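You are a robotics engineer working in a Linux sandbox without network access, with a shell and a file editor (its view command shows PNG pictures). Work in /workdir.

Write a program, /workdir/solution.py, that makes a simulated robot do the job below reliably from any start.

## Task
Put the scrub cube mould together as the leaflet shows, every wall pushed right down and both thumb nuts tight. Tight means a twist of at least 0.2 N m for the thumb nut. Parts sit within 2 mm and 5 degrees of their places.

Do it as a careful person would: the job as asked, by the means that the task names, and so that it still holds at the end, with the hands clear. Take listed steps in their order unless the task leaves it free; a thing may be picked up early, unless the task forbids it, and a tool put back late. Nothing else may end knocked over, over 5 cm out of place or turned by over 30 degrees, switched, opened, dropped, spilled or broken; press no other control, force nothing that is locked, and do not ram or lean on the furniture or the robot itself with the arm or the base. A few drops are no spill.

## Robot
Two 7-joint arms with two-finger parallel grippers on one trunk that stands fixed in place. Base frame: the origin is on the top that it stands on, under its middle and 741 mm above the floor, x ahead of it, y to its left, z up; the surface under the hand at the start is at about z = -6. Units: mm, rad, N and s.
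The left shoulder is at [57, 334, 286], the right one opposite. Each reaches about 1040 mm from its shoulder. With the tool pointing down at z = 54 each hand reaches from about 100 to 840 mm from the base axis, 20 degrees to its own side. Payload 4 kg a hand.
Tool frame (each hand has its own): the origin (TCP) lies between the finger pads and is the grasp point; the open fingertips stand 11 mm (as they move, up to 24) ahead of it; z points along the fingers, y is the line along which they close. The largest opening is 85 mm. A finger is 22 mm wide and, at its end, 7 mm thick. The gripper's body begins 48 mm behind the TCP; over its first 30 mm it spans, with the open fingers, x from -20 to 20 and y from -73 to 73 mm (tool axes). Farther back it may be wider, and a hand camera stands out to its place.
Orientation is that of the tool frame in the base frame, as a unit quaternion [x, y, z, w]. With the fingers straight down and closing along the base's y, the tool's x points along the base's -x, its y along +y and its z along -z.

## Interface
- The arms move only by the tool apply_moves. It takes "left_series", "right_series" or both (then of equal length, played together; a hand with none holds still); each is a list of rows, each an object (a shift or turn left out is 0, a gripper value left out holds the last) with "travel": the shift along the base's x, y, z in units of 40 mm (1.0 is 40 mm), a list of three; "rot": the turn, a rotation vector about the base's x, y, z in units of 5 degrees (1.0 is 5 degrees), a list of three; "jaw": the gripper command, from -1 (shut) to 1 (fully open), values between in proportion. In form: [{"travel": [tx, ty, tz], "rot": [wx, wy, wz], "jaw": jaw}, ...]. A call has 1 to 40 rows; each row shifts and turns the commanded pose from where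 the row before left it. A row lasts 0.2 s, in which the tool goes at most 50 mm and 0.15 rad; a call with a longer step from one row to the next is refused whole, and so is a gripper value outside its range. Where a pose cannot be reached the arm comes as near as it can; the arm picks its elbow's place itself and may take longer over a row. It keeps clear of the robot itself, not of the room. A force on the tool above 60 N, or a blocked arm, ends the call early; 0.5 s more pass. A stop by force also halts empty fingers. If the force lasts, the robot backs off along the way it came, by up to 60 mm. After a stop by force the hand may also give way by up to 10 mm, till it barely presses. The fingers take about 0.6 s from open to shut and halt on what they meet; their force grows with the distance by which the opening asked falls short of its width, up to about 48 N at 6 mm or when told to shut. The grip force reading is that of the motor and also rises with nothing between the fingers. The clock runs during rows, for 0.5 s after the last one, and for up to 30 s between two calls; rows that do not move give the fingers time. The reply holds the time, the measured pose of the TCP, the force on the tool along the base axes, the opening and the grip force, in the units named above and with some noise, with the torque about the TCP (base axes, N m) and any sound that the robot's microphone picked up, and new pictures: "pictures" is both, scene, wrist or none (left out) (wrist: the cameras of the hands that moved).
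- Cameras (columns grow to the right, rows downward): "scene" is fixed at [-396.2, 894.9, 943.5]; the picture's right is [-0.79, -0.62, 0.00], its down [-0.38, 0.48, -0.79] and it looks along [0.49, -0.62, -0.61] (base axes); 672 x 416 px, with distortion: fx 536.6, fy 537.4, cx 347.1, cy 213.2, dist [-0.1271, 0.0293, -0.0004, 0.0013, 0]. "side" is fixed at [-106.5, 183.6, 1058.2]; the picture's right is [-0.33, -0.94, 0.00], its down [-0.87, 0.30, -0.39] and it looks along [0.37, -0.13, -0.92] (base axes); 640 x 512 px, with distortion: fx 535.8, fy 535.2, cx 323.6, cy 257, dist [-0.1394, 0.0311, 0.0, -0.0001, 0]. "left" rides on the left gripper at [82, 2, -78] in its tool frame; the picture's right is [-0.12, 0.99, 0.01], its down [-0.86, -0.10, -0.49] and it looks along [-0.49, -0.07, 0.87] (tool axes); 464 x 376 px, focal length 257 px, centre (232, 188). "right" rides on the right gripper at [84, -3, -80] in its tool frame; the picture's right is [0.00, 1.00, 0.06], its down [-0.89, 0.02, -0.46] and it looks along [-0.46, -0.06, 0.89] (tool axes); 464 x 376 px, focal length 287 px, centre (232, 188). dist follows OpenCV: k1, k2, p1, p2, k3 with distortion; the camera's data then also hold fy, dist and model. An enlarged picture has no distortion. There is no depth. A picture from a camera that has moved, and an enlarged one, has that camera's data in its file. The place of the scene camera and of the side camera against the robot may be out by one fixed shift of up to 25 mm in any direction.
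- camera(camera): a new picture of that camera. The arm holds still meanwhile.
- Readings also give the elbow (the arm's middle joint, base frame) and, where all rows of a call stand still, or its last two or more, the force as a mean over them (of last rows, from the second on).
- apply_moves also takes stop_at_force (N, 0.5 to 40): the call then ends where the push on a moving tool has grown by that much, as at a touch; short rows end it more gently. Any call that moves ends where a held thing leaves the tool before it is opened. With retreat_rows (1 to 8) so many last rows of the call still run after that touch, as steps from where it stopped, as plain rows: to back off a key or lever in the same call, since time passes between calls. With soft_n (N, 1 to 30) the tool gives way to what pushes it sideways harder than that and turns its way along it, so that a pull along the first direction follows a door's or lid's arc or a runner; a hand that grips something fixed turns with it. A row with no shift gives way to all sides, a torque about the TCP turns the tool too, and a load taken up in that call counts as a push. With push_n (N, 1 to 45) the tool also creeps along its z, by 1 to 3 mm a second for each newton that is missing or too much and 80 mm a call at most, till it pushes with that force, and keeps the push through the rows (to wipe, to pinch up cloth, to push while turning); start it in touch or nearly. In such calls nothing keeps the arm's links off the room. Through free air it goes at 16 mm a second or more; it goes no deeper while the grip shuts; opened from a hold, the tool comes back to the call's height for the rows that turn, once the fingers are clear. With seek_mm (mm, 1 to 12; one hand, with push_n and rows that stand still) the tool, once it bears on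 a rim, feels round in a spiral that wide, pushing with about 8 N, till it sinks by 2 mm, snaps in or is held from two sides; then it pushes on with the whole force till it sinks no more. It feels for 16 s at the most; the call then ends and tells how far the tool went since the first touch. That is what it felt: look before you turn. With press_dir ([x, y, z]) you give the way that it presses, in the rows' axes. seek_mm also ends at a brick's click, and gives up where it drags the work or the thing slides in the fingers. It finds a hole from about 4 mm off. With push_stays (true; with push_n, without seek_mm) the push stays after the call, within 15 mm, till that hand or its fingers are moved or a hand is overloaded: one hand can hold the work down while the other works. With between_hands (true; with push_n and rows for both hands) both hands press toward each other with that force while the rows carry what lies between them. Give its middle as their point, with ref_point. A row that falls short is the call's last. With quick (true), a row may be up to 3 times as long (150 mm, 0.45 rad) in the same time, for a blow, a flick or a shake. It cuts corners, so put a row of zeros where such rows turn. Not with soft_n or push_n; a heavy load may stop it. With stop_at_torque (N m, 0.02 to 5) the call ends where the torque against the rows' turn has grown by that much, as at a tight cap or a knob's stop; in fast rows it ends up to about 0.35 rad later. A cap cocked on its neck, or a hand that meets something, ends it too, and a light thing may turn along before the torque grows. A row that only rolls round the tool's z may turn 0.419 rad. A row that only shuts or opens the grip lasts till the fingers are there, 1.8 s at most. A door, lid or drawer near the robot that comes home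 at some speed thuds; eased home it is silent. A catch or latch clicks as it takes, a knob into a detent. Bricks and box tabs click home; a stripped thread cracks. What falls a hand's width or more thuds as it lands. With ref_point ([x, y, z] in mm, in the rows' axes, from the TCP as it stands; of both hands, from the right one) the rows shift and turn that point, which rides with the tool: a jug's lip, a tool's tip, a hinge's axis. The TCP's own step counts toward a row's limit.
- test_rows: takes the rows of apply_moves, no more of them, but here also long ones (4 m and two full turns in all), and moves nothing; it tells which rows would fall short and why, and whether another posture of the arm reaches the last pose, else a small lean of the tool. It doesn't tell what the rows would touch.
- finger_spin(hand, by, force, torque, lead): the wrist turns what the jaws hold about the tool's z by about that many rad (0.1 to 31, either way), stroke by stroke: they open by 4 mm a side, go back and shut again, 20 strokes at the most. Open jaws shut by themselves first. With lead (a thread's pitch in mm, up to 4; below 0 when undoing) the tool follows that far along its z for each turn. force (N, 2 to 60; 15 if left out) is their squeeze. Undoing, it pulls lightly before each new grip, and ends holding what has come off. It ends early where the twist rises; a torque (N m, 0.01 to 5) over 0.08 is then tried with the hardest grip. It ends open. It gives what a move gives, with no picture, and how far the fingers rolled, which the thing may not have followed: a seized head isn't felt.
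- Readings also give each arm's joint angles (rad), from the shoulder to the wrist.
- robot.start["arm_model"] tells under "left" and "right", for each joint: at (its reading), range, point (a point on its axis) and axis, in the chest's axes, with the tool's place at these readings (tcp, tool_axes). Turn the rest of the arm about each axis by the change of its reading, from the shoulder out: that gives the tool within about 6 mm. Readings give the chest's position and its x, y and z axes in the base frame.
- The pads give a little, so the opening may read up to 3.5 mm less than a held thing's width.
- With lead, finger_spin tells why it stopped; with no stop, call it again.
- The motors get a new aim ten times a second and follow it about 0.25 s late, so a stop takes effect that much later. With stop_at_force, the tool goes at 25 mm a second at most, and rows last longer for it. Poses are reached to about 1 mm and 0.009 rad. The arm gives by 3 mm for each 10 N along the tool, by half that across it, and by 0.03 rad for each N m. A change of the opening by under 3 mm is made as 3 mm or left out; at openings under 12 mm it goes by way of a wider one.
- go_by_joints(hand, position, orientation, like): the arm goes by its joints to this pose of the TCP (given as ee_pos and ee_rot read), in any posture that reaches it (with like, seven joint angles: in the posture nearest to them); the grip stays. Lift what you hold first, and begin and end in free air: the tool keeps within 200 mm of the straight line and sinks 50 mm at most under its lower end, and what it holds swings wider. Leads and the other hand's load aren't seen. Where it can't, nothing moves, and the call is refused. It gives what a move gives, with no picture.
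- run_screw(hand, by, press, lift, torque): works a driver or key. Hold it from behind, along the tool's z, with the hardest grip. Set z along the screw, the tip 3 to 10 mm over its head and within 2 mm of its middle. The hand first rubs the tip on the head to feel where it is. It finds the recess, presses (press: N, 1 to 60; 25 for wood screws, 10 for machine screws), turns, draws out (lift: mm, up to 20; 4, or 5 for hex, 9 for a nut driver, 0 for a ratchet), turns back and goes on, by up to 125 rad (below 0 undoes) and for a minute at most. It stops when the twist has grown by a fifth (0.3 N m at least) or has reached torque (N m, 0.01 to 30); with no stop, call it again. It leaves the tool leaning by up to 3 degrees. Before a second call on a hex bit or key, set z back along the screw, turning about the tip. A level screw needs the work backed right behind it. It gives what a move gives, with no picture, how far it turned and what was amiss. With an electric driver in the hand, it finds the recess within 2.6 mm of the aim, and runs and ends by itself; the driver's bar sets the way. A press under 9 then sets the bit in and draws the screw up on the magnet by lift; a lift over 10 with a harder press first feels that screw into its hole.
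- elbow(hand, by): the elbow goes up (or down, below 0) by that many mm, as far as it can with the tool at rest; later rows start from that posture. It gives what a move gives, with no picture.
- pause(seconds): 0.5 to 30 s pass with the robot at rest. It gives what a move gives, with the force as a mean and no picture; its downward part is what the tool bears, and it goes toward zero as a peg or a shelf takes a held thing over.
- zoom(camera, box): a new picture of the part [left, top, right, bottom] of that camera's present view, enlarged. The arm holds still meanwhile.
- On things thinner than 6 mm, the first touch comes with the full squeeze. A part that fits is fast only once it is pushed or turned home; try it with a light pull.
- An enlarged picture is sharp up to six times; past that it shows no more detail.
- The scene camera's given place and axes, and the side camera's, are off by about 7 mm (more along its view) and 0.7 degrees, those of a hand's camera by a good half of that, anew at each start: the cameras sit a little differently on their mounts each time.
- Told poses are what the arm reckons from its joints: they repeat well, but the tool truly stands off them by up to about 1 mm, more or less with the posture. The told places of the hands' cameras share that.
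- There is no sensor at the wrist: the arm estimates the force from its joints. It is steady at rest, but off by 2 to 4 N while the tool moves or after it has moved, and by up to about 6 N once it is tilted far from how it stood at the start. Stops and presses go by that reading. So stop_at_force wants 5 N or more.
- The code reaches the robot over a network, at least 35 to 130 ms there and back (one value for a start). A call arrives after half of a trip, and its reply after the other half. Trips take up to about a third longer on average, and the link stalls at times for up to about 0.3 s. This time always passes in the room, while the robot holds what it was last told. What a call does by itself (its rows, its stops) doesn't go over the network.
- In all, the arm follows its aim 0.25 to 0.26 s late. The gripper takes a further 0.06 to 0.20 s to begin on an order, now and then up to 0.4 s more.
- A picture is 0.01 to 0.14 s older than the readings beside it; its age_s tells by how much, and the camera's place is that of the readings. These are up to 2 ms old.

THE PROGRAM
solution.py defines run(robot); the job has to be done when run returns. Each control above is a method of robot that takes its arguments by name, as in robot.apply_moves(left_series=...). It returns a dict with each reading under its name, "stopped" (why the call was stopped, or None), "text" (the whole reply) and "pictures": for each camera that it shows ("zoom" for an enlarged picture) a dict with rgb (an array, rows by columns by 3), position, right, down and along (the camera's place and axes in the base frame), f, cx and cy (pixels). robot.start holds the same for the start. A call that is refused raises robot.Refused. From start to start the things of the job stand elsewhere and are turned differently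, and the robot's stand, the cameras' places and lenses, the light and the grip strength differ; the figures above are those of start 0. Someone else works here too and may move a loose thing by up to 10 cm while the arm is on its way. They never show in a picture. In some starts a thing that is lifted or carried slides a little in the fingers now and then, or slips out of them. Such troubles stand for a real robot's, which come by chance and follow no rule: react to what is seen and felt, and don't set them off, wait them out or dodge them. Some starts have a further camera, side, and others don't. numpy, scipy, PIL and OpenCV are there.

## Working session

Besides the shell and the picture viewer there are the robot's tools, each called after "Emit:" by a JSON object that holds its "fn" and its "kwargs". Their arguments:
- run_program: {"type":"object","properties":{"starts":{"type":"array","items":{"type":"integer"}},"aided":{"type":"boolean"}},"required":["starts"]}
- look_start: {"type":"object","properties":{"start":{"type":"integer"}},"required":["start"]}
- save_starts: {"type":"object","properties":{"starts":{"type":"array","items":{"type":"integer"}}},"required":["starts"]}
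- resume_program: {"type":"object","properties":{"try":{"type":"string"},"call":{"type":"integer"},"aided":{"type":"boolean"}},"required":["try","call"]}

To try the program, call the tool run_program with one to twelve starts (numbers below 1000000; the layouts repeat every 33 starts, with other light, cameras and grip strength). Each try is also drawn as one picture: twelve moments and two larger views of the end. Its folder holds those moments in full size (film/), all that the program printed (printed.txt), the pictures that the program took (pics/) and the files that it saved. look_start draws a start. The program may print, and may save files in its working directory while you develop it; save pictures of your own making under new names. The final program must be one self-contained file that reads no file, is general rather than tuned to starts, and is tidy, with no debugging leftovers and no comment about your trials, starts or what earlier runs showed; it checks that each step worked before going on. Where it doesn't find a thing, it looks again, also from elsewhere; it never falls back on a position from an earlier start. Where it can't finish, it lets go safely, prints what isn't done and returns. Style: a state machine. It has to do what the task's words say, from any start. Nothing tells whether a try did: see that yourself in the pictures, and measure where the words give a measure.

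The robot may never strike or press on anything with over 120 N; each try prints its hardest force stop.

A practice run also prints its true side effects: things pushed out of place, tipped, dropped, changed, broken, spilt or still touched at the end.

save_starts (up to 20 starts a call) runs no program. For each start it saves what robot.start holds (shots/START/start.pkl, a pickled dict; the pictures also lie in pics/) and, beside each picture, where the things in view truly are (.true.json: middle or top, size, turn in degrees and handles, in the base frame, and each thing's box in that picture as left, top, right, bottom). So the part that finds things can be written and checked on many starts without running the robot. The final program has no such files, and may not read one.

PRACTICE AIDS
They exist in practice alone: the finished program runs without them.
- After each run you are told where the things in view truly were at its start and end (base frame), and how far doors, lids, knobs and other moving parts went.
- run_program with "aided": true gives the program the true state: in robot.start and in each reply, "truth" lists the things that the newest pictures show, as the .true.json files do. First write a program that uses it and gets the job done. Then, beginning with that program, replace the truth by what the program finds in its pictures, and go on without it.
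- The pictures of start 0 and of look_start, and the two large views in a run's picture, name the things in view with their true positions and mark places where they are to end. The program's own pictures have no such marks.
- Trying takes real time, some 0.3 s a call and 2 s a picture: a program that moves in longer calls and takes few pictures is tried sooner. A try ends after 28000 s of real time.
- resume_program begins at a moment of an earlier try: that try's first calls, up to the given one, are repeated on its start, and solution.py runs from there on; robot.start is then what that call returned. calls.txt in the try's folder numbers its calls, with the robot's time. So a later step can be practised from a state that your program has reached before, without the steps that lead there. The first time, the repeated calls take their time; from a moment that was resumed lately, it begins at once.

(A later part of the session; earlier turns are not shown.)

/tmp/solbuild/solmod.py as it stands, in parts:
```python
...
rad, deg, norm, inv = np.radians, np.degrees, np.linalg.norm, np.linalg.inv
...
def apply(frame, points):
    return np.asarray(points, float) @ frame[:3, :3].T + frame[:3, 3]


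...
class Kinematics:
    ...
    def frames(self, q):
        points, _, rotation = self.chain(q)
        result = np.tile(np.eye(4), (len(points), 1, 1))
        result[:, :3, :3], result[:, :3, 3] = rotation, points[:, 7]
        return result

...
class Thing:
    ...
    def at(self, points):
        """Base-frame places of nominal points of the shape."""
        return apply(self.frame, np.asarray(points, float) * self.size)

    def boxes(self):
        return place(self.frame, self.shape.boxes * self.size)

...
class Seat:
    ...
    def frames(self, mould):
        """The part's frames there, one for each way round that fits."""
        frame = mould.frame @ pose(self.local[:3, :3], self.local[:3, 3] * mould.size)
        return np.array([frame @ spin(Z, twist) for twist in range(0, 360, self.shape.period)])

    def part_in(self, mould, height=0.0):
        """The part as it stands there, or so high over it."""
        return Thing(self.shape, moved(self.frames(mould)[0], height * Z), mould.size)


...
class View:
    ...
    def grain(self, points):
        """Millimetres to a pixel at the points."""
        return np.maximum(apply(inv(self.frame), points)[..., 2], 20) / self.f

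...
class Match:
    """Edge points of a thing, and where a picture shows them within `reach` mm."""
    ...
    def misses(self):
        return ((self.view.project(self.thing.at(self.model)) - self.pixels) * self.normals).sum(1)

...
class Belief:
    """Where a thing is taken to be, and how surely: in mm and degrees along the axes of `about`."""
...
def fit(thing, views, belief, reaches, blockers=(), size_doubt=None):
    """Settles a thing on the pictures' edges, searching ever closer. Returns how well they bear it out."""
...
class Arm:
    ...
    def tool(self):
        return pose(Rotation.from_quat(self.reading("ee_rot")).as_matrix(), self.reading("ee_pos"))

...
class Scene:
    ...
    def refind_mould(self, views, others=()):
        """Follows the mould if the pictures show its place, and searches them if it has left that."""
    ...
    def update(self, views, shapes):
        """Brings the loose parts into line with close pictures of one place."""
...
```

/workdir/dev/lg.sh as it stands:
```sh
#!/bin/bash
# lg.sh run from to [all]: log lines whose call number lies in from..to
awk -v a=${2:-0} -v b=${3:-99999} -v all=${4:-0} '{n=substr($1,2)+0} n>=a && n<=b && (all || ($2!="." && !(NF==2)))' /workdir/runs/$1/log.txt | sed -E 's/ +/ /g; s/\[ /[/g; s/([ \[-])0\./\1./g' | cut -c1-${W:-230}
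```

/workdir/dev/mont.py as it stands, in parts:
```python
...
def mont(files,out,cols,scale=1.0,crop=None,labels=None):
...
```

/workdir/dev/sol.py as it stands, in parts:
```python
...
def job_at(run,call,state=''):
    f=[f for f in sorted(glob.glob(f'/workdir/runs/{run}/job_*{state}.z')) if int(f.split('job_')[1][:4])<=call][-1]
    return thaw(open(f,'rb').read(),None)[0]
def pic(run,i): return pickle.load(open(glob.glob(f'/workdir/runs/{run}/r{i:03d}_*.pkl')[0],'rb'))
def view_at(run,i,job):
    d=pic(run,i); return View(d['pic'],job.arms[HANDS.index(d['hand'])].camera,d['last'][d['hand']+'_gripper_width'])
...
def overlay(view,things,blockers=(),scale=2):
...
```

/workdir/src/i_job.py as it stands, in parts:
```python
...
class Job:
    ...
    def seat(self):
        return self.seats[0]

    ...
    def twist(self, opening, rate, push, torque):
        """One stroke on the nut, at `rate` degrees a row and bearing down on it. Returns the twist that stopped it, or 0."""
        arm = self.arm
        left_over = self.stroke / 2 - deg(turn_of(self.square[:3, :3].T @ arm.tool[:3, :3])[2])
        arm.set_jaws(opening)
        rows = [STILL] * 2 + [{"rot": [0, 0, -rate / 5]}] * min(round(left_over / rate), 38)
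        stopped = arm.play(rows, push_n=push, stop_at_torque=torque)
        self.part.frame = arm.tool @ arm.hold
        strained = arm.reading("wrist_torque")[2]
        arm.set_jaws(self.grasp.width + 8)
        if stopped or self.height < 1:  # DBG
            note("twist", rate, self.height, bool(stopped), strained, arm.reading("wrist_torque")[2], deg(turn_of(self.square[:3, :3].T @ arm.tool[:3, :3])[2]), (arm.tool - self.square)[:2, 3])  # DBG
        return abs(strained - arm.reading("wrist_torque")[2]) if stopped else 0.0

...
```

Emit:
{"fn": "run_program", "kwargs": {"starts": [0,9,12,2]}}

```text
start 0: the program ran to its end; ended at 983 s after 509 calls; force stops 0; side effects: none; picture: runs/013_start0/film.png
truly, at the start (base frame, mm): mould base middle [208.0, 40.0, 28.0], turned -108.0 degrees; side wall middle [368.0, 427.0, 23.0], turned 87.0 degrees; long divider middle [314.0, 427.0, 23.0], turned 85.0 degrees; side wall middle [410.0, 425.0, 23.0], turned 87.0 degrees; cross divider middle [230.0, -133.0, 27.0], turned 168.0 degrees; cross divider middle [223.0, -176.0, 27.0], turned 167.0 degrees; cross divider middle [220.0, -201.0, 27.0], turned 173.0 degrees; end wall middle [213.0, -258.0, 20.0], turned 173.0 degrees; end wall middle [231.0, -381.0, 1.0], turned 127.0 degrees; thumb nut middle [280.0, 458.0, 9.0], turned 165.0 degrees; thumb nut middle [264.0, 304.0, 1.0], turned 81.0 degrees; mould leaflet middle [536.0, -22.0, 126.0], turned -90.0 degrees; wall board middle [340.0, 428.0, 2.0], turned -93.0 degrees; divider board middle [218.0, -220.0, 12.0], turned -97.0 degrees; lilac sampler box left lid wing middle [515.0, 300.0, 660.0], turned to 0.0 degrees (shut 90.0, open 0.0); lilac sampler box left back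 ear middle [498.0, 220.0, 660.0], turned to 0.0 degrees (shut 90.0, open 0.0)
truly, at the end (base frame, mm): mould base middle [208.0, 40.0, 28.0], turned -108.0 degrees; side wall middle [241.0, 29.0, 27.0], turned 72.0 degrees; long divider middle [208.0, 40.0, 27.0], turned 72.0 degrees; side wall middle [175.0, 51.0, 27.0], turned 72.0 degrees; cross divider middle [230.0, -133.0, 27.0], turned 168.0 degrees; cross divider middle [223.0, -176.0, 27.0], turned 167.0 degrees; cross divider middle [220.0, -201.0, 27.0], turned 173.0 degrees; end wall middle [213.0, -258.0, 20.0], turned 173.0 degrees; end wall middle [231.0, -381.0, 1.0], turned 127.0 degrees; thumb nut middle [280.0, 458.0, 9.0], turned 165.0 degrees; thumb nut middle [264.0, 304.0, 1.0], turned 81.0 degrees; divider board middle [218.0, -220.0, 12.0], turned -97.0 degrees; mould leaflet middle [536.0, -22.0, 126.0], turned -90.0 degrees; wall board middle [340.0, 428.0, 2.0], turned -93.0 degrees
truly, parts that move: lilac sampler box left lid wing turns from 90 (shut) to 0 (open) degrees: 0 at the start, 0 to 0 on the way, 0 at the end; lilac sampler box left back ear turns from 90 (shut) to 0 (open) degrees: 0 at the start, 0 to 0 on the way, 0 at the end; lilac sampler box left side turns from 90 (shut) to 0 (open) degrees: 0 at the start, 0 to 0 on the way, 0 at the end
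check: the long divider does not sit in its place
find: no long divider has been found
find: no long divider has been found
find: no long divider has been found
find: no long divider has been found
find: no long divider has been found
find: no long divider has been found
find: no long divider has been found
find: no long divider has been found
Not done: long divider, cross divider, cross divider, cross divider, end wall, end wall, thumb nut, thumb nut

start 9: the program ran to its end; ended at 1372 s after 703 calls; force stops 0; side effects: none; picture: runs/013_start9/film.png
truly, at the start (base frame, mm): mould base middle [218.0, -14.0, 28.0], turned -80.0 degrees; side wall middle [299.0, 327.0, 23.0], turned 94.0 degrees; long divider middle [240.0, 344.0, 23.0], turned 95.0 degrees; side wall middle [343.0, 331.0, 23.0], turned 94.0 degrees; cross divider middle [284.0, -198.0, 27.0], turned -176.0 degrees; cross divider middle [283.0, -273.0, 27.0], turned -175.0 degrees; cross divider middle [286.0, -304.0, 27.0], turned -174.0 degrees; end wall middle [293.0, -365.0, 19.0], turned -174.0 degrees; end wall middle [373.0, -444.0, 1.0], turned -155.0 degrees; thumb nut middle [163.0, 350.0, 2.0], turned -99.0 degrees; thumb nut middle [185.0, 205.0, -1.0], turned -144.0 degrees; mould leaflet middle [611.0, -57.0, 124.0], turned -93.0 degrees; divider board middle [288.0, -323.0, 11.0], turned -84.0 degrees; wall board middle [269.0, 325.0, 0.0], turned -86.0 degrees
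truly, at the end (base frame, mm): mould base middle [217.0, -13.0, 28.0], turned -82.0 degrees; side wall middle [254.0, -8.0, 27.0], turned 98.0 degrees; long divider middle [217.0, -13.0, 27.0], turned 98.0 degrees; side wall middle [181.0, -18.0, 27.0], turned -82.0 degrees; cross divider middle [217.0, -13.0, 39.0], turned -172.0 degrees; cross divider middle [222.0, -45.0, 39.0], turned -172.0 degrees; cross divider middle [213.0, 20.0, 39.0], turned -172.0 degrees; end wall middle [230.0, -96.0, 31.0], turned -172.0 degrees; end wall middle [205.0, 71.0, 31.0], turned 8.0 degrees; thumb nut middle [163.0, 350.0, 2.0], turned -99.0 degrees; thumb nut middle [231.0, -105.0, 59.0], turned 169.0 degrees; washcloth middle [282.0, 558.0, 10.0], its own corners [[179.0, 556.0, -6.0], [276.0, 501.0, -6.0], [442.0, 609.0, -6.0], [226.0, 653.0, -3.0]], 38% lying open; divider board middle [288.0, -323.0, 11.0], turned -84.0 degrees; wall board middle [269.0, 325.0, 0.0], turned -85.0 degrees; mould leaflet middle [611.0, -57.0, 124.0], turned -93.0 degrees
tighten: the nut is not tight yet
tighten: the nut is not tight yet
tighten: the nut is not tight yet
tighten: the nut is not tight yet
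tighten: the nut is not tight yet
tighten: the nut is not tight yet
tighten: the nut is not tight yet
tighten: the nut is not tight yet
tighten: the nut is not tight yet
Not done: thumb nut, thumb nut

start 12: the program ran to its end; ended at 1354 s after 658 calls; force stops 0; side effects: none; picture: runs/013_start12/film.png
truly, at the start (base frame, mm): mould base middle [209.0, -35.0, 30.0], turned -82.0 degrees; side wall middle [313.0, 235.0, 25.0], turned 82.0 degrees; long divider middle [284.0, 235.0, 25.0], turned 76.0 degrees; side wall middle [356.0, 228.0, 25.0], turned 82.0 degrees; cross divider middle [241.0, -316.0, 29.0], turned 172.0 degrees; cross divider middle [234.0, -359.0, 29.0], turned 172.0 degrees; cross divider middle [228.0, -402.0, 29.0], turned 172.0 degrees; end wall middle [220.0, -461.0, 21.0], turned 172.0 degrees; end wall middle [140.0, -571.0, 0.0], turned 168.0 degrees; thumb nut middle [211.0, 267.0, 10.0], turned 82.0 degrees; thumb nut middle [231.0, 229.0, 10.0], turned -53.0 degrees; mould leaflet middle [568.0, -163.0, 127.0], turned -95.0 degrees; divider board middle [226.0, -421.0, 14.0], turned -98.0 degrees; wall board middle [285.0, 239.0, 3.0], turned -98.0 degrees
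truly, at the end (base frame, mm): mould base middle [147.0, -82.0, 30.0], turned -63.0 degrees; side wall middle [116.0, -98.0, 29.0], turned 117.0 degrees; long divider middle [147.0, -82.0, 29.0], turned 117.0 degrees; side wall middle [180.0, -67.0, 29.0], turned 117.0 degrees; cross divider middle [148.0, -82.0, 40.0], turned -154.0 degrees; cross divider middle [134.0, -54.0, 40.0], turned -154.0 degrees; cross divider middle [162.0, -111.0, 40.0], turned -154.0 degrees; end wall middle [111.0, -9.0, 33.0], turned 27.0 degrees; end wall middle [185.0, -155.0, 33.0], turned -154.0 degrees; thumb nut middle [188.0, -163.0, 60.0], turned -25.0 degrees; thumb nut middle [231.0, 229.0, 10.0], turned -53.0 degrees; divider board middle [226.0, -421.0, 14.0], turned -98.0 degrees; mould leaflet middle [568.0, -163.0, 127.0], turned -95.0 degrees; wall board middle [285.0, 239.0, 3.0], turned -98.0 degrees
tighten: the nut is not tight yet
tighten: the nut is not tight yet
tighten: the nut is not tight yet
tighten: the nut is not tight yet
tighten: the nut is not tight yet
tighten: the nut is not tight yet
tighten: the nut is not tight yet
tighten: the nut is not tight yet
tighten: the nut is not tight yet
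Not done: thumb nut, thumb nut

start 2: the program ran to its end; ended at 1660 s after 815 calls; force stops 0; side effects: none; picture: runs/013_start2/film.png
truly, at the start (base frame, mm): mould base middle [225.0, 126.0, 30.0], turned 24.0 degrees; side wall middle [289.0, 495.0, 25.0], turned 104.0 degrees; long divider middle [248.0, 485.0, 25.0], turned 104.0 degrees; side wall middle [329.0, 505.0, 25.0], turned 104.0 degrees; cross divider middle [214.0, -94.0, 29.0], turned -174.0 degrees; cross divider middle [220.0, -116.0, 29.0], turned -173.0 degrees; cross divider middle [222.0, -177.0, 29.0], turned -174.0 degrees; end wall middle [165.0, -258.0, 8.0], turned 168.0 degrees; end wall middle [259.0, -322.0, 4.0], turned -6.0 degrees; thumb nut middle [132.0, 450.0, 3.0], turned -8.0 degrees; thumb nut middle [167.0, 344.0, 3.0], turned 43.0 degrees; mould leaflet middle [542.0, 26.0, 128.0], turned -92.0 degrees; washcloth middle [262.0, 678.0, 14.0], its own corners [[160.0, 683.0, -2.0], [252.0, 621.0, -2.0], [426.0, 716.0, -2.0], [214.0, 777.0, 1.0]], 38% lying open; wall board middle [262.0, 488.0, 4.0], turned -76.0 degrees; divider board middle [224.0, -196.0, 14.0], turned -84.0 degrees
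truly, at the end (base frame, mm): mould base middle [225.0, 126.0, 30.0], turned 24.0 degrees; side wall middle [211.0, 157.0, 29.0], turned 24.0 degrees; long divider middle [224.0, 127.0, 29.0], turned 24.0 degrees; side wall middle [238.0, 95.0, 29.0], turned 24.0 degrees; cross divider middle [214.0, -94.0, 29.0], turned -174.0 degrees; cross divider middle [220.0, -116.0, 29.0], turned -173.0 degrees; cross divider middle [222.0, -177.0, 29.0], turned -174.0 degrees; end wall middle [165.0, -258.0, 8.0], turned 168.0 degrees; end wall middle [259.0, -322.0, 4.0], turned -6.0 degrees; thumb nut middle [132.0, 450.0, 3.0], turned -8.0 degrees; thumb nut middle [167.0, 344.0, 3.0], turned 43.0 degrees; wall board middle [261.0, 488.0, 4.0], turned -76.0 degrees; mould leaflet middle [542.0, 26.0, 128.0], turned -92.0 degrees; divider board middle [224.0, -196.0, 14.0], turned -84.0 degrees
find: no side wall has been found
check: the long divider does not sit in its place
find: no long divider has been found
find: no long divider has been found
find: no long divider has been found
find: no long divider has been found
find: no long divider has been found
find: no long divider has been found
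find: no long divider has been found
find: no long divider has been found
Not done: long divider, cross divider, cross divider, cross divider, end wall, end wall, thumb nut, thumb nut
```

```bash
cd /workdir && for r in 0 2; do dev/lg.sh 013_start$r | grep -E "check" | head -4; done; echo; W=200 dev/lg.sh 013_start9 60 420 | grep -vE "last look|touch|inspect" | head -70
```

```text
[134|38] check side wall .88 [-.2 -. . ] .29 mould [208.4 39.3 11.7] 72.23
[160|43] check side wall .86 [.3 -. -.1] .31 mould [208.4 38.8 12.1] 72.43
[186|48] check long divider .87 [-. .4 -1.8] .19 mould [208.7 38.9 12.3] 72.41
[123|34] check side wall .82 [.3 .3 -. ] .16 mould [224.4 125.5 13.9] 23.7
[254|70] check side wall .81 [-.2 .1 .1] .32 mould [224.7 125.8 13.7] 23.69
[280|75] check long divider .6 [.2 .2 -1.2] 3.53 mould [224.6 125.5 13.6] 23.7

[61|18] cal left 991.31 [216.82 -13.38 11.44] [1.08 .46 2.91]
[61|18] leaflet [512. -60. -4.] boards [268.07 326.01 -.14] [288.88 -323.2 10.77] table -8.44
[70|21] take in side [343. 331. 23.] up 1.00 .91/702; side [299. 327. 23.] up 1.00 .86/631; long [240. 344. 23.] up 1.00 .88/585; thumb [185. 204. -1.] up 1.00 .93/142; thumb [162. 350. 2.] up .73 .78
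[70|21] take in thumb [162. 350. 2.] up .73 .85/60;
[80|24] take in cross [285. -198. 28.] up 1.00 .91/521; end w [293. -365. 20.] up 1.00 .94/427; cross [287. -304. 28.] up 1.00 .92/449; cross [284. -273. 28.] up 1.00 .87/447;
[80|24] take in
[89|27] take in end w [374. -445. 1.] up .61 .92/506;
[89|27] take in
[99|30] take in thumb [162. 350. 3.] up .72 .90/173;
[99|30] take in
[99|30] grasp side wall left 21.0 [298.59 327.27 22.82] grip [-. . 51.88] [. . -1.] 19.93
[111|32] align .95 .79 157 off [-.1 -1.3 94.8] [-.1 .2 -.1] slid [-.3 .5 . ] [.2 -.1 -.3] mould [216.5 -13.7 11.4]
[114|33] align .94 .79 157 off [.8 -.3 12. ] [-. -.1 .5] slid [-.5 -.4 -. ] [-.1 -. -. ] mould [216.4 -13.6 11.7]
[116|33] pushed [.34 -.17 -.35]
[125|35] check side wall .92 [.1 .1 -.2] .08 mould [216.9 -13.2 11.7] 99.75
[125|35] grasp side wall left 21.0 [343.08 330.83 22.94] grip [-. . 51.88] [. . -1.] 19.93
[138|37] align .92 .86 161 off [-.3 -. 94. ] [.3 -.4 .4] slid [.1 .4 .6] [-.3 -.2 -.3] mould [217.4 -13.6 11.8]
[141|38] align .82 .83 160 off [. . 11.6] [. .1 .1] slid [-.1 -.1 .2] [.1 .1 -.1] mould [217.1 -13.6 11.5]
[143|38] pushed [.52 -.42 .13]
[152|40] check side wall .88 [-.2 -.5 .3] .12 mould [217. -13.3 12. ] 99.77
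[152|40] grasp long divider right 21.12 [239.94 343.53 22.93] grip [-2.46 . 51.57] [.17 . -.98] 15.97
[168|42] align .85 .61 86 off [-1.1 1.1 94.8] [. -1.3 .4] slid [2.5 -.3 -.2] [-.2 -1.4 -.2] mould [218.2 -13.3 11.1]
[171|43] align .71 .76 90 off [5. -.3 5.3] [.3 -3.1 -.2] slid [-.8 . 8.8] [-. -2.4 . ] mould [218.1 -13.4 10.9]
[174|44] align .73 .78 91 off [-.5 .1 10.8] [-.4 .5 .2] slid [.1 .3 .2] [. -.3 -. ] mould [218. -13.5 11.1]
[176|44] pushed [.91 .49 -.18]
[185|46] check long divider .92 [.2 -.3 -.2] .07 mould [218.2 -13. 11.2] 99.78
[185|46] grasp cross divider left 20.62 [284.65 -198.39 27.62] grip [-. . 66.72] [. . -1.] 15.97
[200|48] align .8 .82 81 off [.2 -.2 85.5] [.1 .5 .3] slid [-.7 -.2 1. ] [-.1 .4 -.2] mould [217.2 -13. 11.8]
[203|49] align .8 .77 82 off [.6 .4 41.3] [. .1 .4] slid [-.2 .4 2.8] [-.1 .2 -.1] mould [216.8 -12.7 11.8]
[206|50] align .82 .82 82 off [.6 -.4 43. ] [-.2 -.9 -. ] slid [.2 -.1 .5] [.1 -.6 -.1] mould [216.9 -13. 11.7]
[209|51] align .82 .82 82 off [-.6 -.4 43.4] [. .4 -.1] slid [-.2 -.2 .2] [-.1 .2 .1] mould [216.7 -13. 11.9]
[211|51] pushed [1. -1.12 -4.92]
[220|53] check cross divider .81 [.1 .2 -.2] .15 mould [217.1 -13.1 11.6] 99.7
[220|53] grasp cross divider left 20.62 [283.56 -272.52 27.91] grip [-. . 66.72] [. . -1.] 15.97
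[232|55] align .84 .81 81 off [-.3 .6 86.6] [. .4 .3] slid [-.8 . -. ] [-. .2 -.3] mould [216.9 -13.3 12. ]
[235|56] align .82 .81 80 off [.6 .2 42.7] [-.1 -.1 -.2] slid [-.2 -.2 1.2] [-. -.1 .1] mould [217. -13.4 11.8]
[237|56] pushed [.22 -1.25 -2.18]
[246|58] check cross divider .89 [-.3 .4 -.5] .3 mould [217.2 -13.4 11.5] 99.79
[246|58] grasp cross divider left 20.62 [286.81 -303.65 27.77] grip [-. . 66.72] [. . -1.] 15.97
[258|60] align .79 .8 81 off [-.7 .4 86.6] [.1 . .1] slid [.7 .3 .4] [-. .1 -.2] mould [217.1 -13.2 11.7]
[261|61] align .75 .8 82 off [.2 .9 41.7] [.2 -.1 .2] slid [-.5 -.3 1.7] [-.1 -.1 -.1] mould [217.1 -13.5 11.6]
[264|62] align .75 .81 83 off [.1 -.7 41.1] [-.2 .4 .1] slid [-.7 .2 2.3] [-.1 .4 . ] mould [216.9 -13.3 12. ]
[267|63] align .77 .78 82 off [.6 .1 43.7] [.1 -. .1] slid [-.2 . -.5] [.1 .1 . ] mould [217.1 -13.2 11.7]
[269|63] pushed [.48 -.85 -4.15]
[278|65] check cross divider .88 [.7 -.3 -.3] .61 mould [216.9 -13.3 11.6] 99.73
[278|65] grasp end wall right 21.75 [292.7 -364.73 19.7 ] grip [. 30.33 49.86] [-. -.17 -.98] 43.74
[292|67] align .81 .75 94 off [.5 .9 85. ] [2.5 -. .1] slid [-1.4 .1 1. ] [-. 2.7 -.2] mould [217.8 -13.6 11.3]
[295|68] align .78 .89 93 off [-.1 . 43.6] [.2 .1 .2] slid [-.5 -.4 -.1] [-. -.2 -.2] mould [218. -13.6 11.7]
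[297|68] pushed [-.36 .72 -.5 ]
[306|70] check end wall .86 [. -.5 -.4] .39 mould [218.2 -13.5 11.4] 99.76
[306|70] grasp end wall right 22.92 [373.57 -444.52 1.04] grip [-. 15.42 58.26] [. .34 -.94] 43.74
[320|72] align .78 .77 218 off [1. . 85.8] [.3 -.6 .7] slid [.1 .1 1. ] [.3 -.3 -.6] mould [218. -13.4 11.4]
[323|73] align .76 .81 220 off [-. .6 44. ] [.4 -.2 -.2] slid [.1 -.2 -.3] [.1 -. .2] mould [218.1 -13.7 11.5]
[325|73] pushed [.63 1.03 -3.09]
[334|75] check end wall .88 [-. -. -.2] .45 mould [218.8 -13.2 11.3] 99.74
[334|75] grasp thumb nut right 21.23 [184.54 204.44 -.9 ] grip [-. . 27.15] [. . -1.] 38.78
[346|77] align .88 .81 76 off [-.3 -.4 48. ] [. -.2 -.1] slid [.5 -.1 -. ] [-.1 .2 .2] mould [218.1 -13.4 11. ]
[349|78] align .85 .75 76 off [-.2 -. 18. ] [.2 .2 -.3] slid [-.5 .2 .3] [-.1 .4 .2] mould [218. -13.1 10.8]
[350|78] nut height 6.05
[359|80] check thumb nut .91 [-.2 .1 6.2] 1.27 mould [218.6 -13.4 10.9] 99.71
[366|81] stroke 120 6.11
[369|81] twist 7.5 1.1 True .25 .23 60.08 [-.25 .04]
[373|81] twist 1.5 -3.2 False .41 .15 -3.36 [-.05 -.26]
[377|81] twist 1.5 -3.1 True .12 .12 -17.4 [1.45 -.56]
[381|81] twist 1.5 -3.1 True .06 .14 -32.23 [.65 .34]
[382|81] TROUBLE the nut is not tight yet
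[392|83] check thumb nut .94 [.2 .2 4.9] .79 mould [217.4 -12.7 11.7] 99.49
[399|84] stroke 120 5.38
[406|84] twist 7.5 -3.52 True .08 .1 -21.91 [-.28 .04]
[410|84] twist 1.5 -3.62 True .1 .17 -38.69 [-.28 .24]
```

```bash
cd /workdir && W=260 dev/lg.sh 013_start9 364 412 1 | grep -v go_by | cut -d' ' -f2- | sed "s/'//g; s/stop_at_//g; s/\. appl/ /; s/ stopped: the torque.*/ STOP/"; W=260 dev/lg.sh 013_start9 209 211 1
```

```text
 y r 671.5 {force: 12} [234.5, -105.6, 83.2] F [.9, -2.0, -.1] Tz .13 w 38.3 
 y r 672.5 {} [234.3, -105.7, 83.5] F [.8, -2.1, -.1] Tz .11 w 26.7 
SCREW
stroke 120 6.11
 y r 673.8 {} [234.3, -105.7, 83.4] F [1.4, -1.7, -.8] Tz .12 w 26.7 
 y r 677.3 {push_n: 8, torque: .2} [233.8, -105.4, 78.8] F [2.8, -1.2, -1.5] Tz .25 w 26.1 stopped in row 10 (right hand): the held thing left the tool; the commanded pose is now the measured one
 y r 678.3 {} [233.8, -105.4, 78.8] F [2.6, -1.0, -1.4] Tz .23 w 34.6 
twist 7.5 1.1 True .25 .23 60.08 [-.25 .04]
 y r 682.5 {} [234.1, -105.1, 79.3] F [.2, -.3, -.7] Tz .2 w 34.6 
TIGHTEN
 y r 683.5 {} [234.1, -105.4, 79.3] F [.0, -1.1, -.4] Tz .15 w 26.1 
 y r 694.0 {push_n: 25, torque: .4} [234.2, -105.6, 74.5] F [-2.2, -3.1, 23.5] Tz .41 w 25.7 
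 y r 695.4 {} [234.0, -105.7, 74.5] F [-.3, .6, .0] Tz .15 w 34.3 
twist 1.5 -3.2 False .41 .15 -3.36 [-.05 -.26]
 y r 697.8 {} [237.5, -101.9, 73.5] F [3.7, 1.3, 10.8] Tz -.01 w 35.3 
 y r 699.0 {} [236.8, -104.1, 74.9] F [2.2, -3.5, 15.7] Tz .06 w 25.7 
 y r 709.5 {push_n: 25, torque: .4} [235.6, -106.0, 74.6] F [1.3, -.2, 1.1] Tz .12 w 25.7 stopped in row 32 (right hand): the torque grew by the amount asked; the commanded pose is now the measured one
 y r 710.5 {} [235.5, -106.0, 74.5] F [1.4, .0, .1] Tz .12 w 34.3 
twist 1.5 -3.1 True .12 .12 -17.4 [1.45 -.56]
 y r 712.5 {} [234.3, -105.4, 77.8] F [-1.2, -.7, -.5] Tz .16 w 34.3 
 y r 713.6 {} [234.3, -104.1, 78.0] F [-1.5, 2.2, .0] Tz .04 w 26.4 
 y r 720.6 {push_n: 25, torque: .4} [234.7, -105.1, 74.6] F [-1.1, -.2, 1.1] Tz .06 w 26.4 stopped in row 23 (right hand): the torque grew by the amount asked; the commanded pose is now the measured one
 y r 721.6 {} [234.7, -105.1, 74.5] F [-.3, -.5, .0] Tz .14 w 35.3 
twist 1.5 -3.1 True .06 .14 -32.23 [.65 .34]
 y r 723.0 {} [234.5, -105.6, 78.1] F [-1.2, -.1, -.5] Tz .09 w 35.3 
TROUBLE the nut is not tight yet
RECOVER
 y r 725.8 {} [234.3, -105.5, 78.0] F [-1.1, -.1, -.5] Tz .09 w 39.3 
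 y r 727.0 {} [233.4, -105.6, 138.1] F [.4, -.3, -1.4] Tz .22 w 39.3 
REGRIP
 y r 728.2 {} [233.4, -105.6, 137.7] F [.7, -.4, -1.4] Tz .25 w 85.1 
check thumb nut .94 [.2 .2 4.9] .79 mould [217.4 -12.7 11.7] 99.49
last look .89 76 [-.14 .26 .52] .01
 y r 742.6 {} [232.6, -105.7, 143.0] F [.1, -1.2, -.4] Tz .21 w 38.9 
 y r 743.4 {} [233.0, -104.1, 118.8] F [2.3, -2.5, .7] Tz .18 w 38.9 
 y r 745.5 {force: 12} [233.2, -105.1, 83.1] F [.7, -.7, .3] Tz .07 w 38.9 
 y r 746.5 {} [233.2, -105.2, 83.1] F [.0, -2.0, -.3] Tz .08 w 26.4 
SCREW
stroke 120 5.38
 y r 747.9 {} [233.2, -105.3, 83.2] F [.8, -.9, -.3] Tz .1 w 26.4 
 y r 750.9 {push_n: 8, torque: .2} [232.4, -105.1, 82.3] F [-3.4, -2.3, 9.2] Tz .09 w 26.1 
 y r 752.3 {} [232.3, -105.1, 82.3] F [.1, -1.3, .7] Tz .04 w 34.6 
 y r 756.5 {} [232.7, -105.0, 79.1] F [.1, -.1, .5] Tz .0 w 34.6 
 y r 757.4 {} [232.6, -104.5, 79.2] F [-.2, 1.8, .3] Tz .1 w 26.1 
 y r 760.2 {push_n: 8, torque: .2} [232.5, -104.5, 74.6] F [.3, -1.9, .0] Tz .08 w 26.4 stopped in row 8 (right hand): the torque grew by the amount asked; the commanded pose is now the measured one
 y r 761.1 {} [232.4, -104.6, 74.5] F [.2, -2.4, -1.0] Tz .1 w 35.6 
twist 7.5 -3.52 True .08 .1 -21.91 [-.28 .04]
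 y r 762.9 {} [232.3, -104.3, 78.4] F [.6, -.4, -.7] Tz .14 w 35.6 
TIGHTEN
 y r 763.9 {} [232.4, -104.6, 78.2] F [1.7, -.6, -.1] Tz .17 w 26.4 
 y r 768.7 {push_n: 25, torque: .4} [232.5, -104.4, 74.5] F [1.7, -.7, 1.9] Tz .1 w 25.7 stopped in row 18 (right hand): the torque grew by the amount asked; the commanded pose is now the measured one
 y r 769.6 {} [232.4, -104.4, 74.4] F [2.0, -.4, .8] Tz .17 w 34.6 
twist 1.5 -3.62 True .1 .17 -38.69 [-.28 .24]
 y r 771.0 {} [233.9, -104.5, 77.7] F [.5, 1.7, .4] Tz .16 w 34.3 
 y r 772.2 {} [233.8, -104.2, 77.8] F [.3, 3.2, .1] Tz .13 w 26.4 
 y r 784.5 {push_n: 25, torque: .4} [233.1, -105.2, 74.8] F [-1.7, 1.6, -.7] Tz .1 w 26.1 stopped in row 40 (right hand): the torque grew by the amount asked; the commanded pose is now the measured one
[209|51] align .82 .82 82 off [-.6 -.4 43.4] [. .4 -.1] slid [-.2 -.2 .2] [-.1 .2 .1] mould [216.7 -13. 11.9]
[209|51] INSERT
[209|51] . apply l 412.5 {'stop_at_force': 10} [216.5, -12.5, 81.3] F [-.1, -1.7, 2.5] Tz -.01 w 4.0 
[210|51] touch [.5 .58 -1.72]
[210|51] . apply l 415.1 {'push_n': 30, 'press_dir': [0, 0, -1]} [217.0, -14.2, 78.1] F [-3.2, 3.0, 30.2] Tz -.01 w 4.0 
[211|51] pushed [1. -1.12 -4.92]
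[211|51] CHECK
[211|51] . apply l 417.0 {} [217.0, -14.1, 78.0] F [.1, -1.0, 1.4] Tz -.04 w 15.8 
```

```bash
cd /workdir/dev
cat > t16.py <<'EOF'
from sol import *
ims=[]
for run,call,n in (('013_start0',180,48),('013_start2',275,75)):
    J=job_at(run,call,'CHECK'); S=J.scene; V=[view_at(run,i,J) for i in (n-2,n-1)]
    p=J.seat.part_in(S.mould); S.refind_mould(V,[p]); 
    print([apply(inv(S.mould.frame),v.eye).round() for v in V])
    for b in (.2,3):
        p=J.seat.part_in(S.mould); s=fit(p,V,Belief(p,b,b),(3,2,1),[S.mould.boxes()]); print(s.hits,s.tried,(inv(J.seat.frames(S.mould)[0])@p.frame)[:3,3])
    p=J.seat.part_in(S.mould); ims+=[overlay(v,[p],[S.mould.boxes()],1.8) for v in V]
mont(ims,'/tmp/m.png',2)
EOF
python t16.py
```

```text
[array([-68.,  46., 232.]), array([ -7., -76., 235.])]
266 303 [-0.04  0.16 -0.31]
272 303 [-0.04  0.44 -1.78]
[array([-112.,  -49.,  223.]), array([-25., 111., 224.])]
162 310 [ 0.01  0.74 -0.45]
189 309 [ 0.19  0.21 -1.18]
```

View /tmp/m.png

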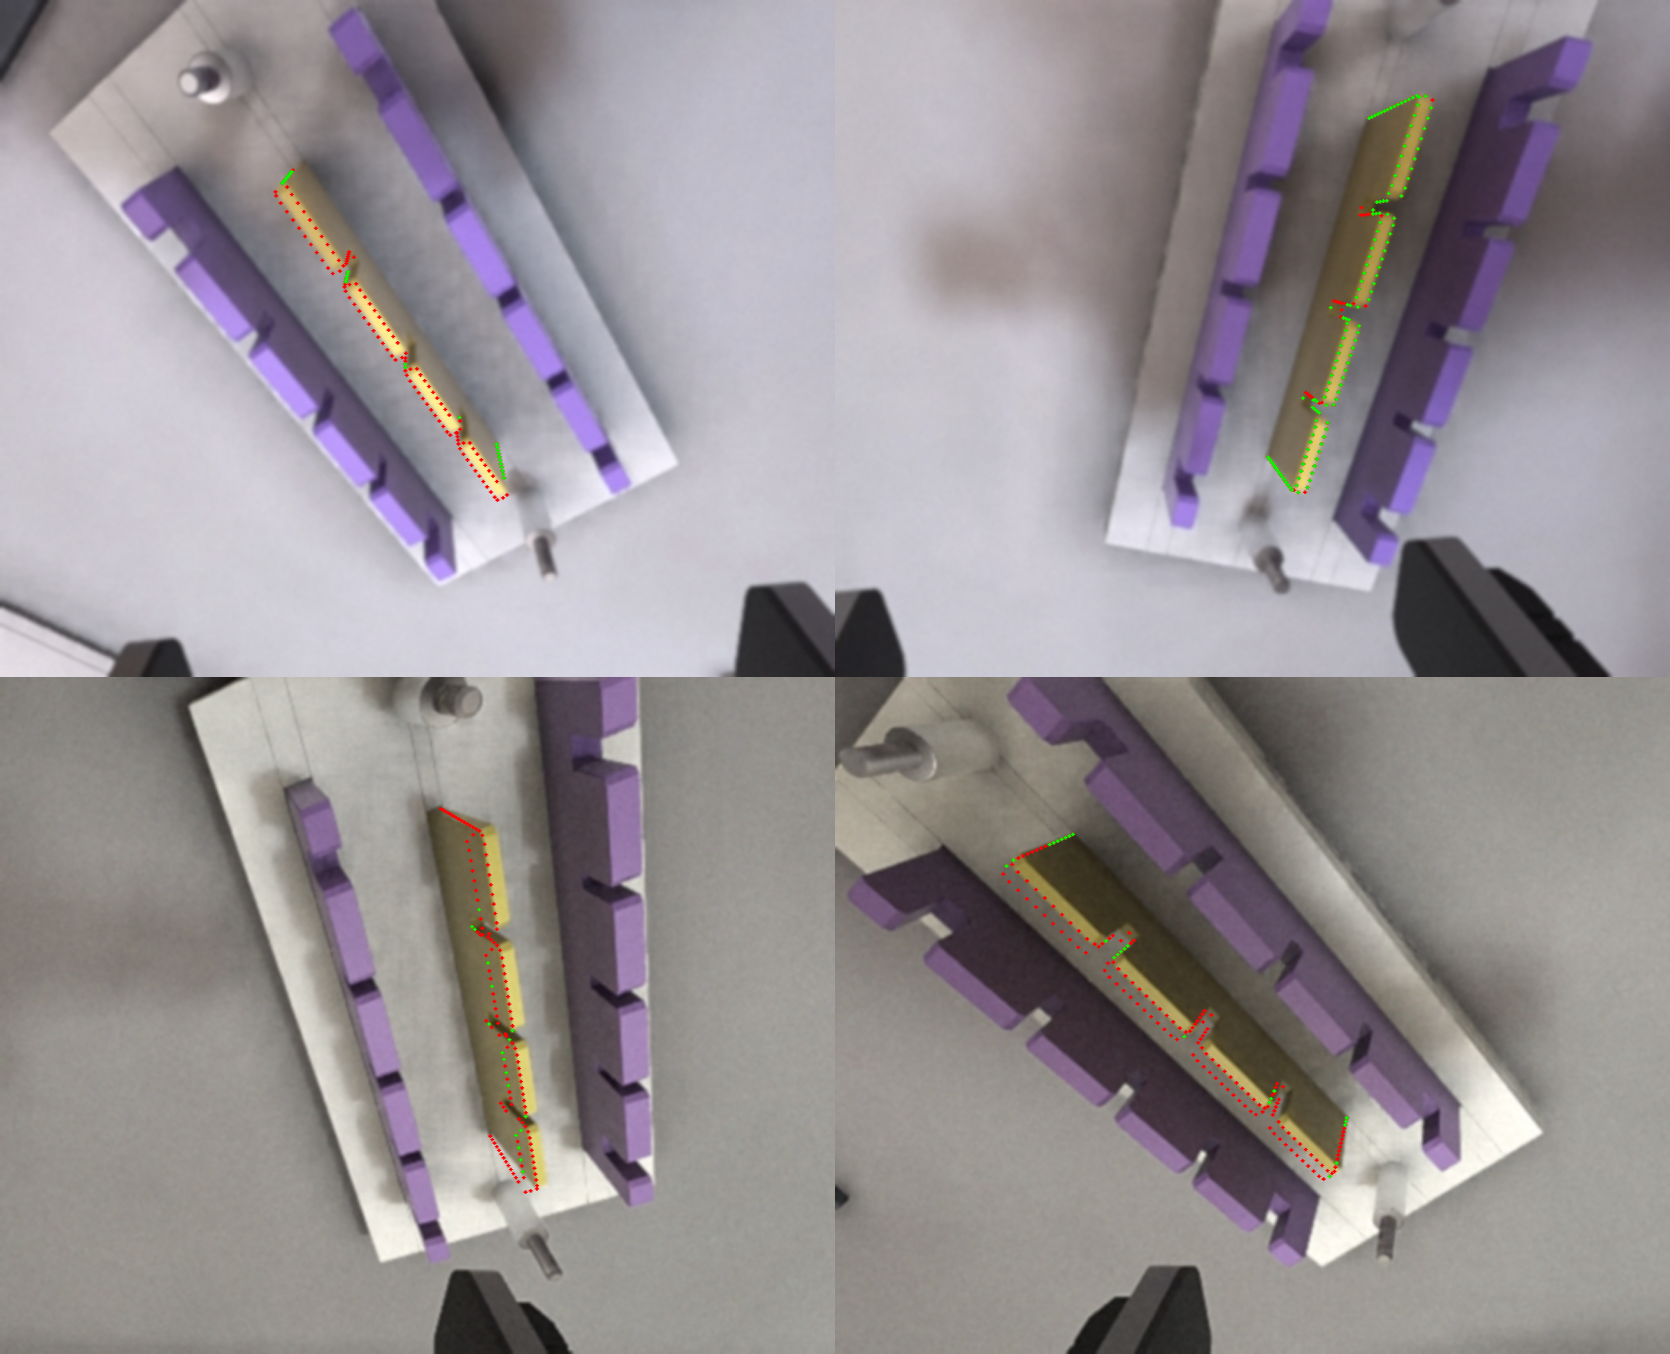

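```bash
cd /workdir/dev && cat > t17.py <<'EOF'
from sol import *
ims=[]
for run,call,n in (('013_start9',199,49),('013_start12',0,0)):
    if not n:
        l=[l for l in open(f'/workdir/runs/{run}/log.txt') if 'grasp cross' in l][0]; c,n=map(int,l[1:l.index(']')].split('|')); n+=3; call=c+18
    J=job_at(run,call,'ALIGN'); S=J.scene; v=view_at(run,n-1,J); J.link.readings.update(pic(run,n-1)['last']); a=J.arm; p=J.part
    p.frame=a.tool@a.hold; ims.append(overlay(v,[p],[],2.4)[:,350:800])
    m=Match(p,v,1.5); 
    for k,(e,r) in enumerate(zip(m.model,m.misses())):
        if k%5==0 or abs(e[1])<1.9: print(e.round(1).tolist(),round(r*v.grain(p.at(e)),2),end='; ')
    print(v.f,apply(inv(p.frame),v.eye))
mont(ims,'/tmp/m.png',2)
EOF
python t17.py; cd ..; W=170 dev/lg.sh 013_start12 | grep -E "align|pushed|TROUB|check [sl ce]" | head -38 | cut -d' ' -f2-
```

```text
[-52.2, 2.0, 0.8] -0.02; [-53.0, 0.0, 1.6] -0.72; [-42.2, 2.0, 0.8] -0.26; [-24.2, 2.0, 0.0] -0.69; [-10.8, 2.0, 0.0] -0.18; [-2.4, 2.0, 5.6] -0.51; [-12.0, 2.0, 56.0] -0.55; [-16.0, -2.0, 46.7] 0.34; [-22.3, -2.0, 40.0] 0.46; [-35.0, -2.0, 40.0] 0.4; [-47.6, -2.0, 40.0] 0.37; [-29.9, 2.0, 40.0] -0.32; [-52.2, -2.0, 39.2] 0.37; [-53.0, -2.0, 29.2] 0.23; [-53.0, -2.0, 16.1] 0.32; [-53.0, -2.0, 2.9] 0.43; [-53.0, 0.0, 38.4] -0.28; 249.6 [-74.46   8.05 142.47]
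[-53.0, 0.0, 1.6] 0.81; [40.0, -2.0, 40.0] -0.81; [51.4, 0.0, 40.0] -1.22; [14.7, -2.0, 56.0] 0.18; [1.3, -2.0, 56.0] 0.5; [-14.7, -2.0, 56.0] -0.23; [-16.0, -2.0, 46.7] -0.32; [-16.0, 2.0, 49.3] 0.1; [-19.8, -2.0, 40.0] -0.21; [-32.4, -2.0, 40.0] -0.28; [-45.1, -2.0, 40.0] -0.21; [-22.3, 2.0, 40.0] 0.05; [-35.0, 2.0, 40.0] 0.23; [-47.6, 2.0, 40.0] 0.16; [-53.0, -2.0, 34.5] -0.16; [-53.0, -2.0, 21.3] -0.11; [-53.0, -2.0, 8.2] 0.2; [-53.0, 2.0, 31.8] 0.16; [-53.0, 2.0, 18.7] 0.46; [-53.0, 2.0, 5.5] 1.02; [-53.0, 0.0, 38.4] 0.76; 297.1 [-77.61   0.99 151.65]
align .96 .81 121 off [1.7 -.6 96.4] [-. -.3 . ] slid [-.5 -.3 -.8] [. -.3 -.1] mould [209.6 -34.9 13.2]
align .92 .76 120 off [-.6 .5 11.9] [-.1 -.2 .1] slid [.1 .5 .3] [. .1 -. ] mould [209.2 -34.8 13.5]
pushed [.03 -.4 -.11]
check side wall .85 [-.1 -.4 .1] .31 mould [209.6 -35.1 13.7] 98.41
align .86 .82 120 off [-1. -.2 95.3] [-.3 -.2 -.2] slid [.9 -.4 -.2] [.2 -.2 .1] mould [209.6 -34.9 13.8]
align .86 .8 120 off [.2 -.1 12.3] [.2 .1 .3] slid [-. .2 . ] [-.1 . -. ] mould [209.6 -34.8 14. ]
pushed [-.03 -.5 -.49]
check side wall .83 [. . -.3] .17 mould [209.7 -35. 13.7] 98.4
align .79 .85 108 off [.2 -.1 95.6] [-.3 .2 -.1] slid [. -.1 -. ] [.1 .3 -. ] mould [209.6 -35.2 14. ]
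align .76 .82 101 off [.4 .4 10.9] [. -.6 . ] slid [-.5 -. .7] [-.1 -.8 -.1] mould [209.5 -34.9 13.9]
pushed [.28 .25 -.73]
check long divider .86 [-.3 -.6 -.8] .44 mould [210. -35.1 13.7] 98.39
align .87 .86 104 off [.5 -.5 88.6] [-.3 -.4 -.2] slid [-.4 -.4 -.7] [.2 -.3 .2] mould [209.7 -35. 13.8]
align .85 .85 104 off [.1 -.3 42.5] [. .1 -.2] slid [-.2 .2 .4] [.1 -.2 -.1] mould [209.7 -35.1 13.7]
pushed [.01 -.59 -1.04]
check cross divider .86 [-.4 1.1 -.9] .48 mould [209.8 -35.2 13.7] 98.42
align .87 .78 60 off [.5 -1.3 86.4] [-.2 -.5 .1] slid [-.3 -.2 1.8] [. -.4 .2] mould [209.5 -35.5 13.5]
align .86 .78 60 off [.2 .4 42.9] [. -.1 .1] slid [-. -. -.3] [.1 . -. ] mould [209.5 -35.4 13.6]
pushed [-.01 1.02 -1.17]
check cross divider .86 [-.4 -.7 -.4] .38 mould [209.9 -34.8 13.8] 98.28
align .83 .78 61 off [.6 .7 88.3] [.2 -.6 -.2] slid [. -.3 -.5] [-.3 -.5 .3] mould [209.5 -34.9 13.6]
align .82 .8 74 off [-.1 .3 39.8] [.3 .8 . ] slid [-.5 . 3.2] [-.2 .7 -.3] mould [209.6 -34.9 13.5]
align .82 .75 61 off [.6 -.3 43.6] [-.2 -.2 -.3] slid [.1 .1 -1.3] [.5 -.3 .3] mould [209.6 -34.9 13.7]
pushed [.11 .35 -.62]
check cross divider .88 [-.5 -.1 -.2] .37 mould [209.6 -35.4 13.6] 98.28
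align .77 .86 213 off [1.2 2.3 86.6] [.2 -.7 -.1] slid [-.9 .2 .9] [.6 -.5 -.2] mould [209.7 -34.6 14.2]
align .76 .87 223 off [-.3 -.2 43.2] [.5 -.1 -.3] slid [-. . .1] [. . .1] mould [209.6 -35.1 13.3]
pushed [.22 .59 .03]
check end wall .87 [-.6 -.6 .3] .48 mould [209.8 -34.9 13.5] 98.33
align .71 .84 211 off [.3 -.3 86.8] [-.3 -.4 .3] slid [-.7 -.4 .7] [.5 .2 .1] mould [209.8 -34.8 14.2]
align .75 .85 211 off [-.1 .7 42.2] [. . -.2] slid [.2 .1 -.2] [. -. -.1] mould [209.9 -34.9 14.3]
pushed [.31 .58 -.68]
check end wall .84 [.4 .2 -.4] .46 mould [209.7 -35. 13.9] 98.3
align .8 .71 76 off [-.3 -.2 47.8] [-1.3 1.1 . ] slid [-1.1 -.4 .7] [-.3 1.7 . ] mould [210.4 -35. 14. ]
align .79 .76 75 off [.5 .4 16.9] [. .1 .1] slid [-.4 .1 1.1] [-.2 -.3 . ] mould [210.1 -34.9 14.2]
TROUBLE the nut is not tight yet
TROUBLE the nut is not tight yet
TROUBLE the nut is not tight yet
```

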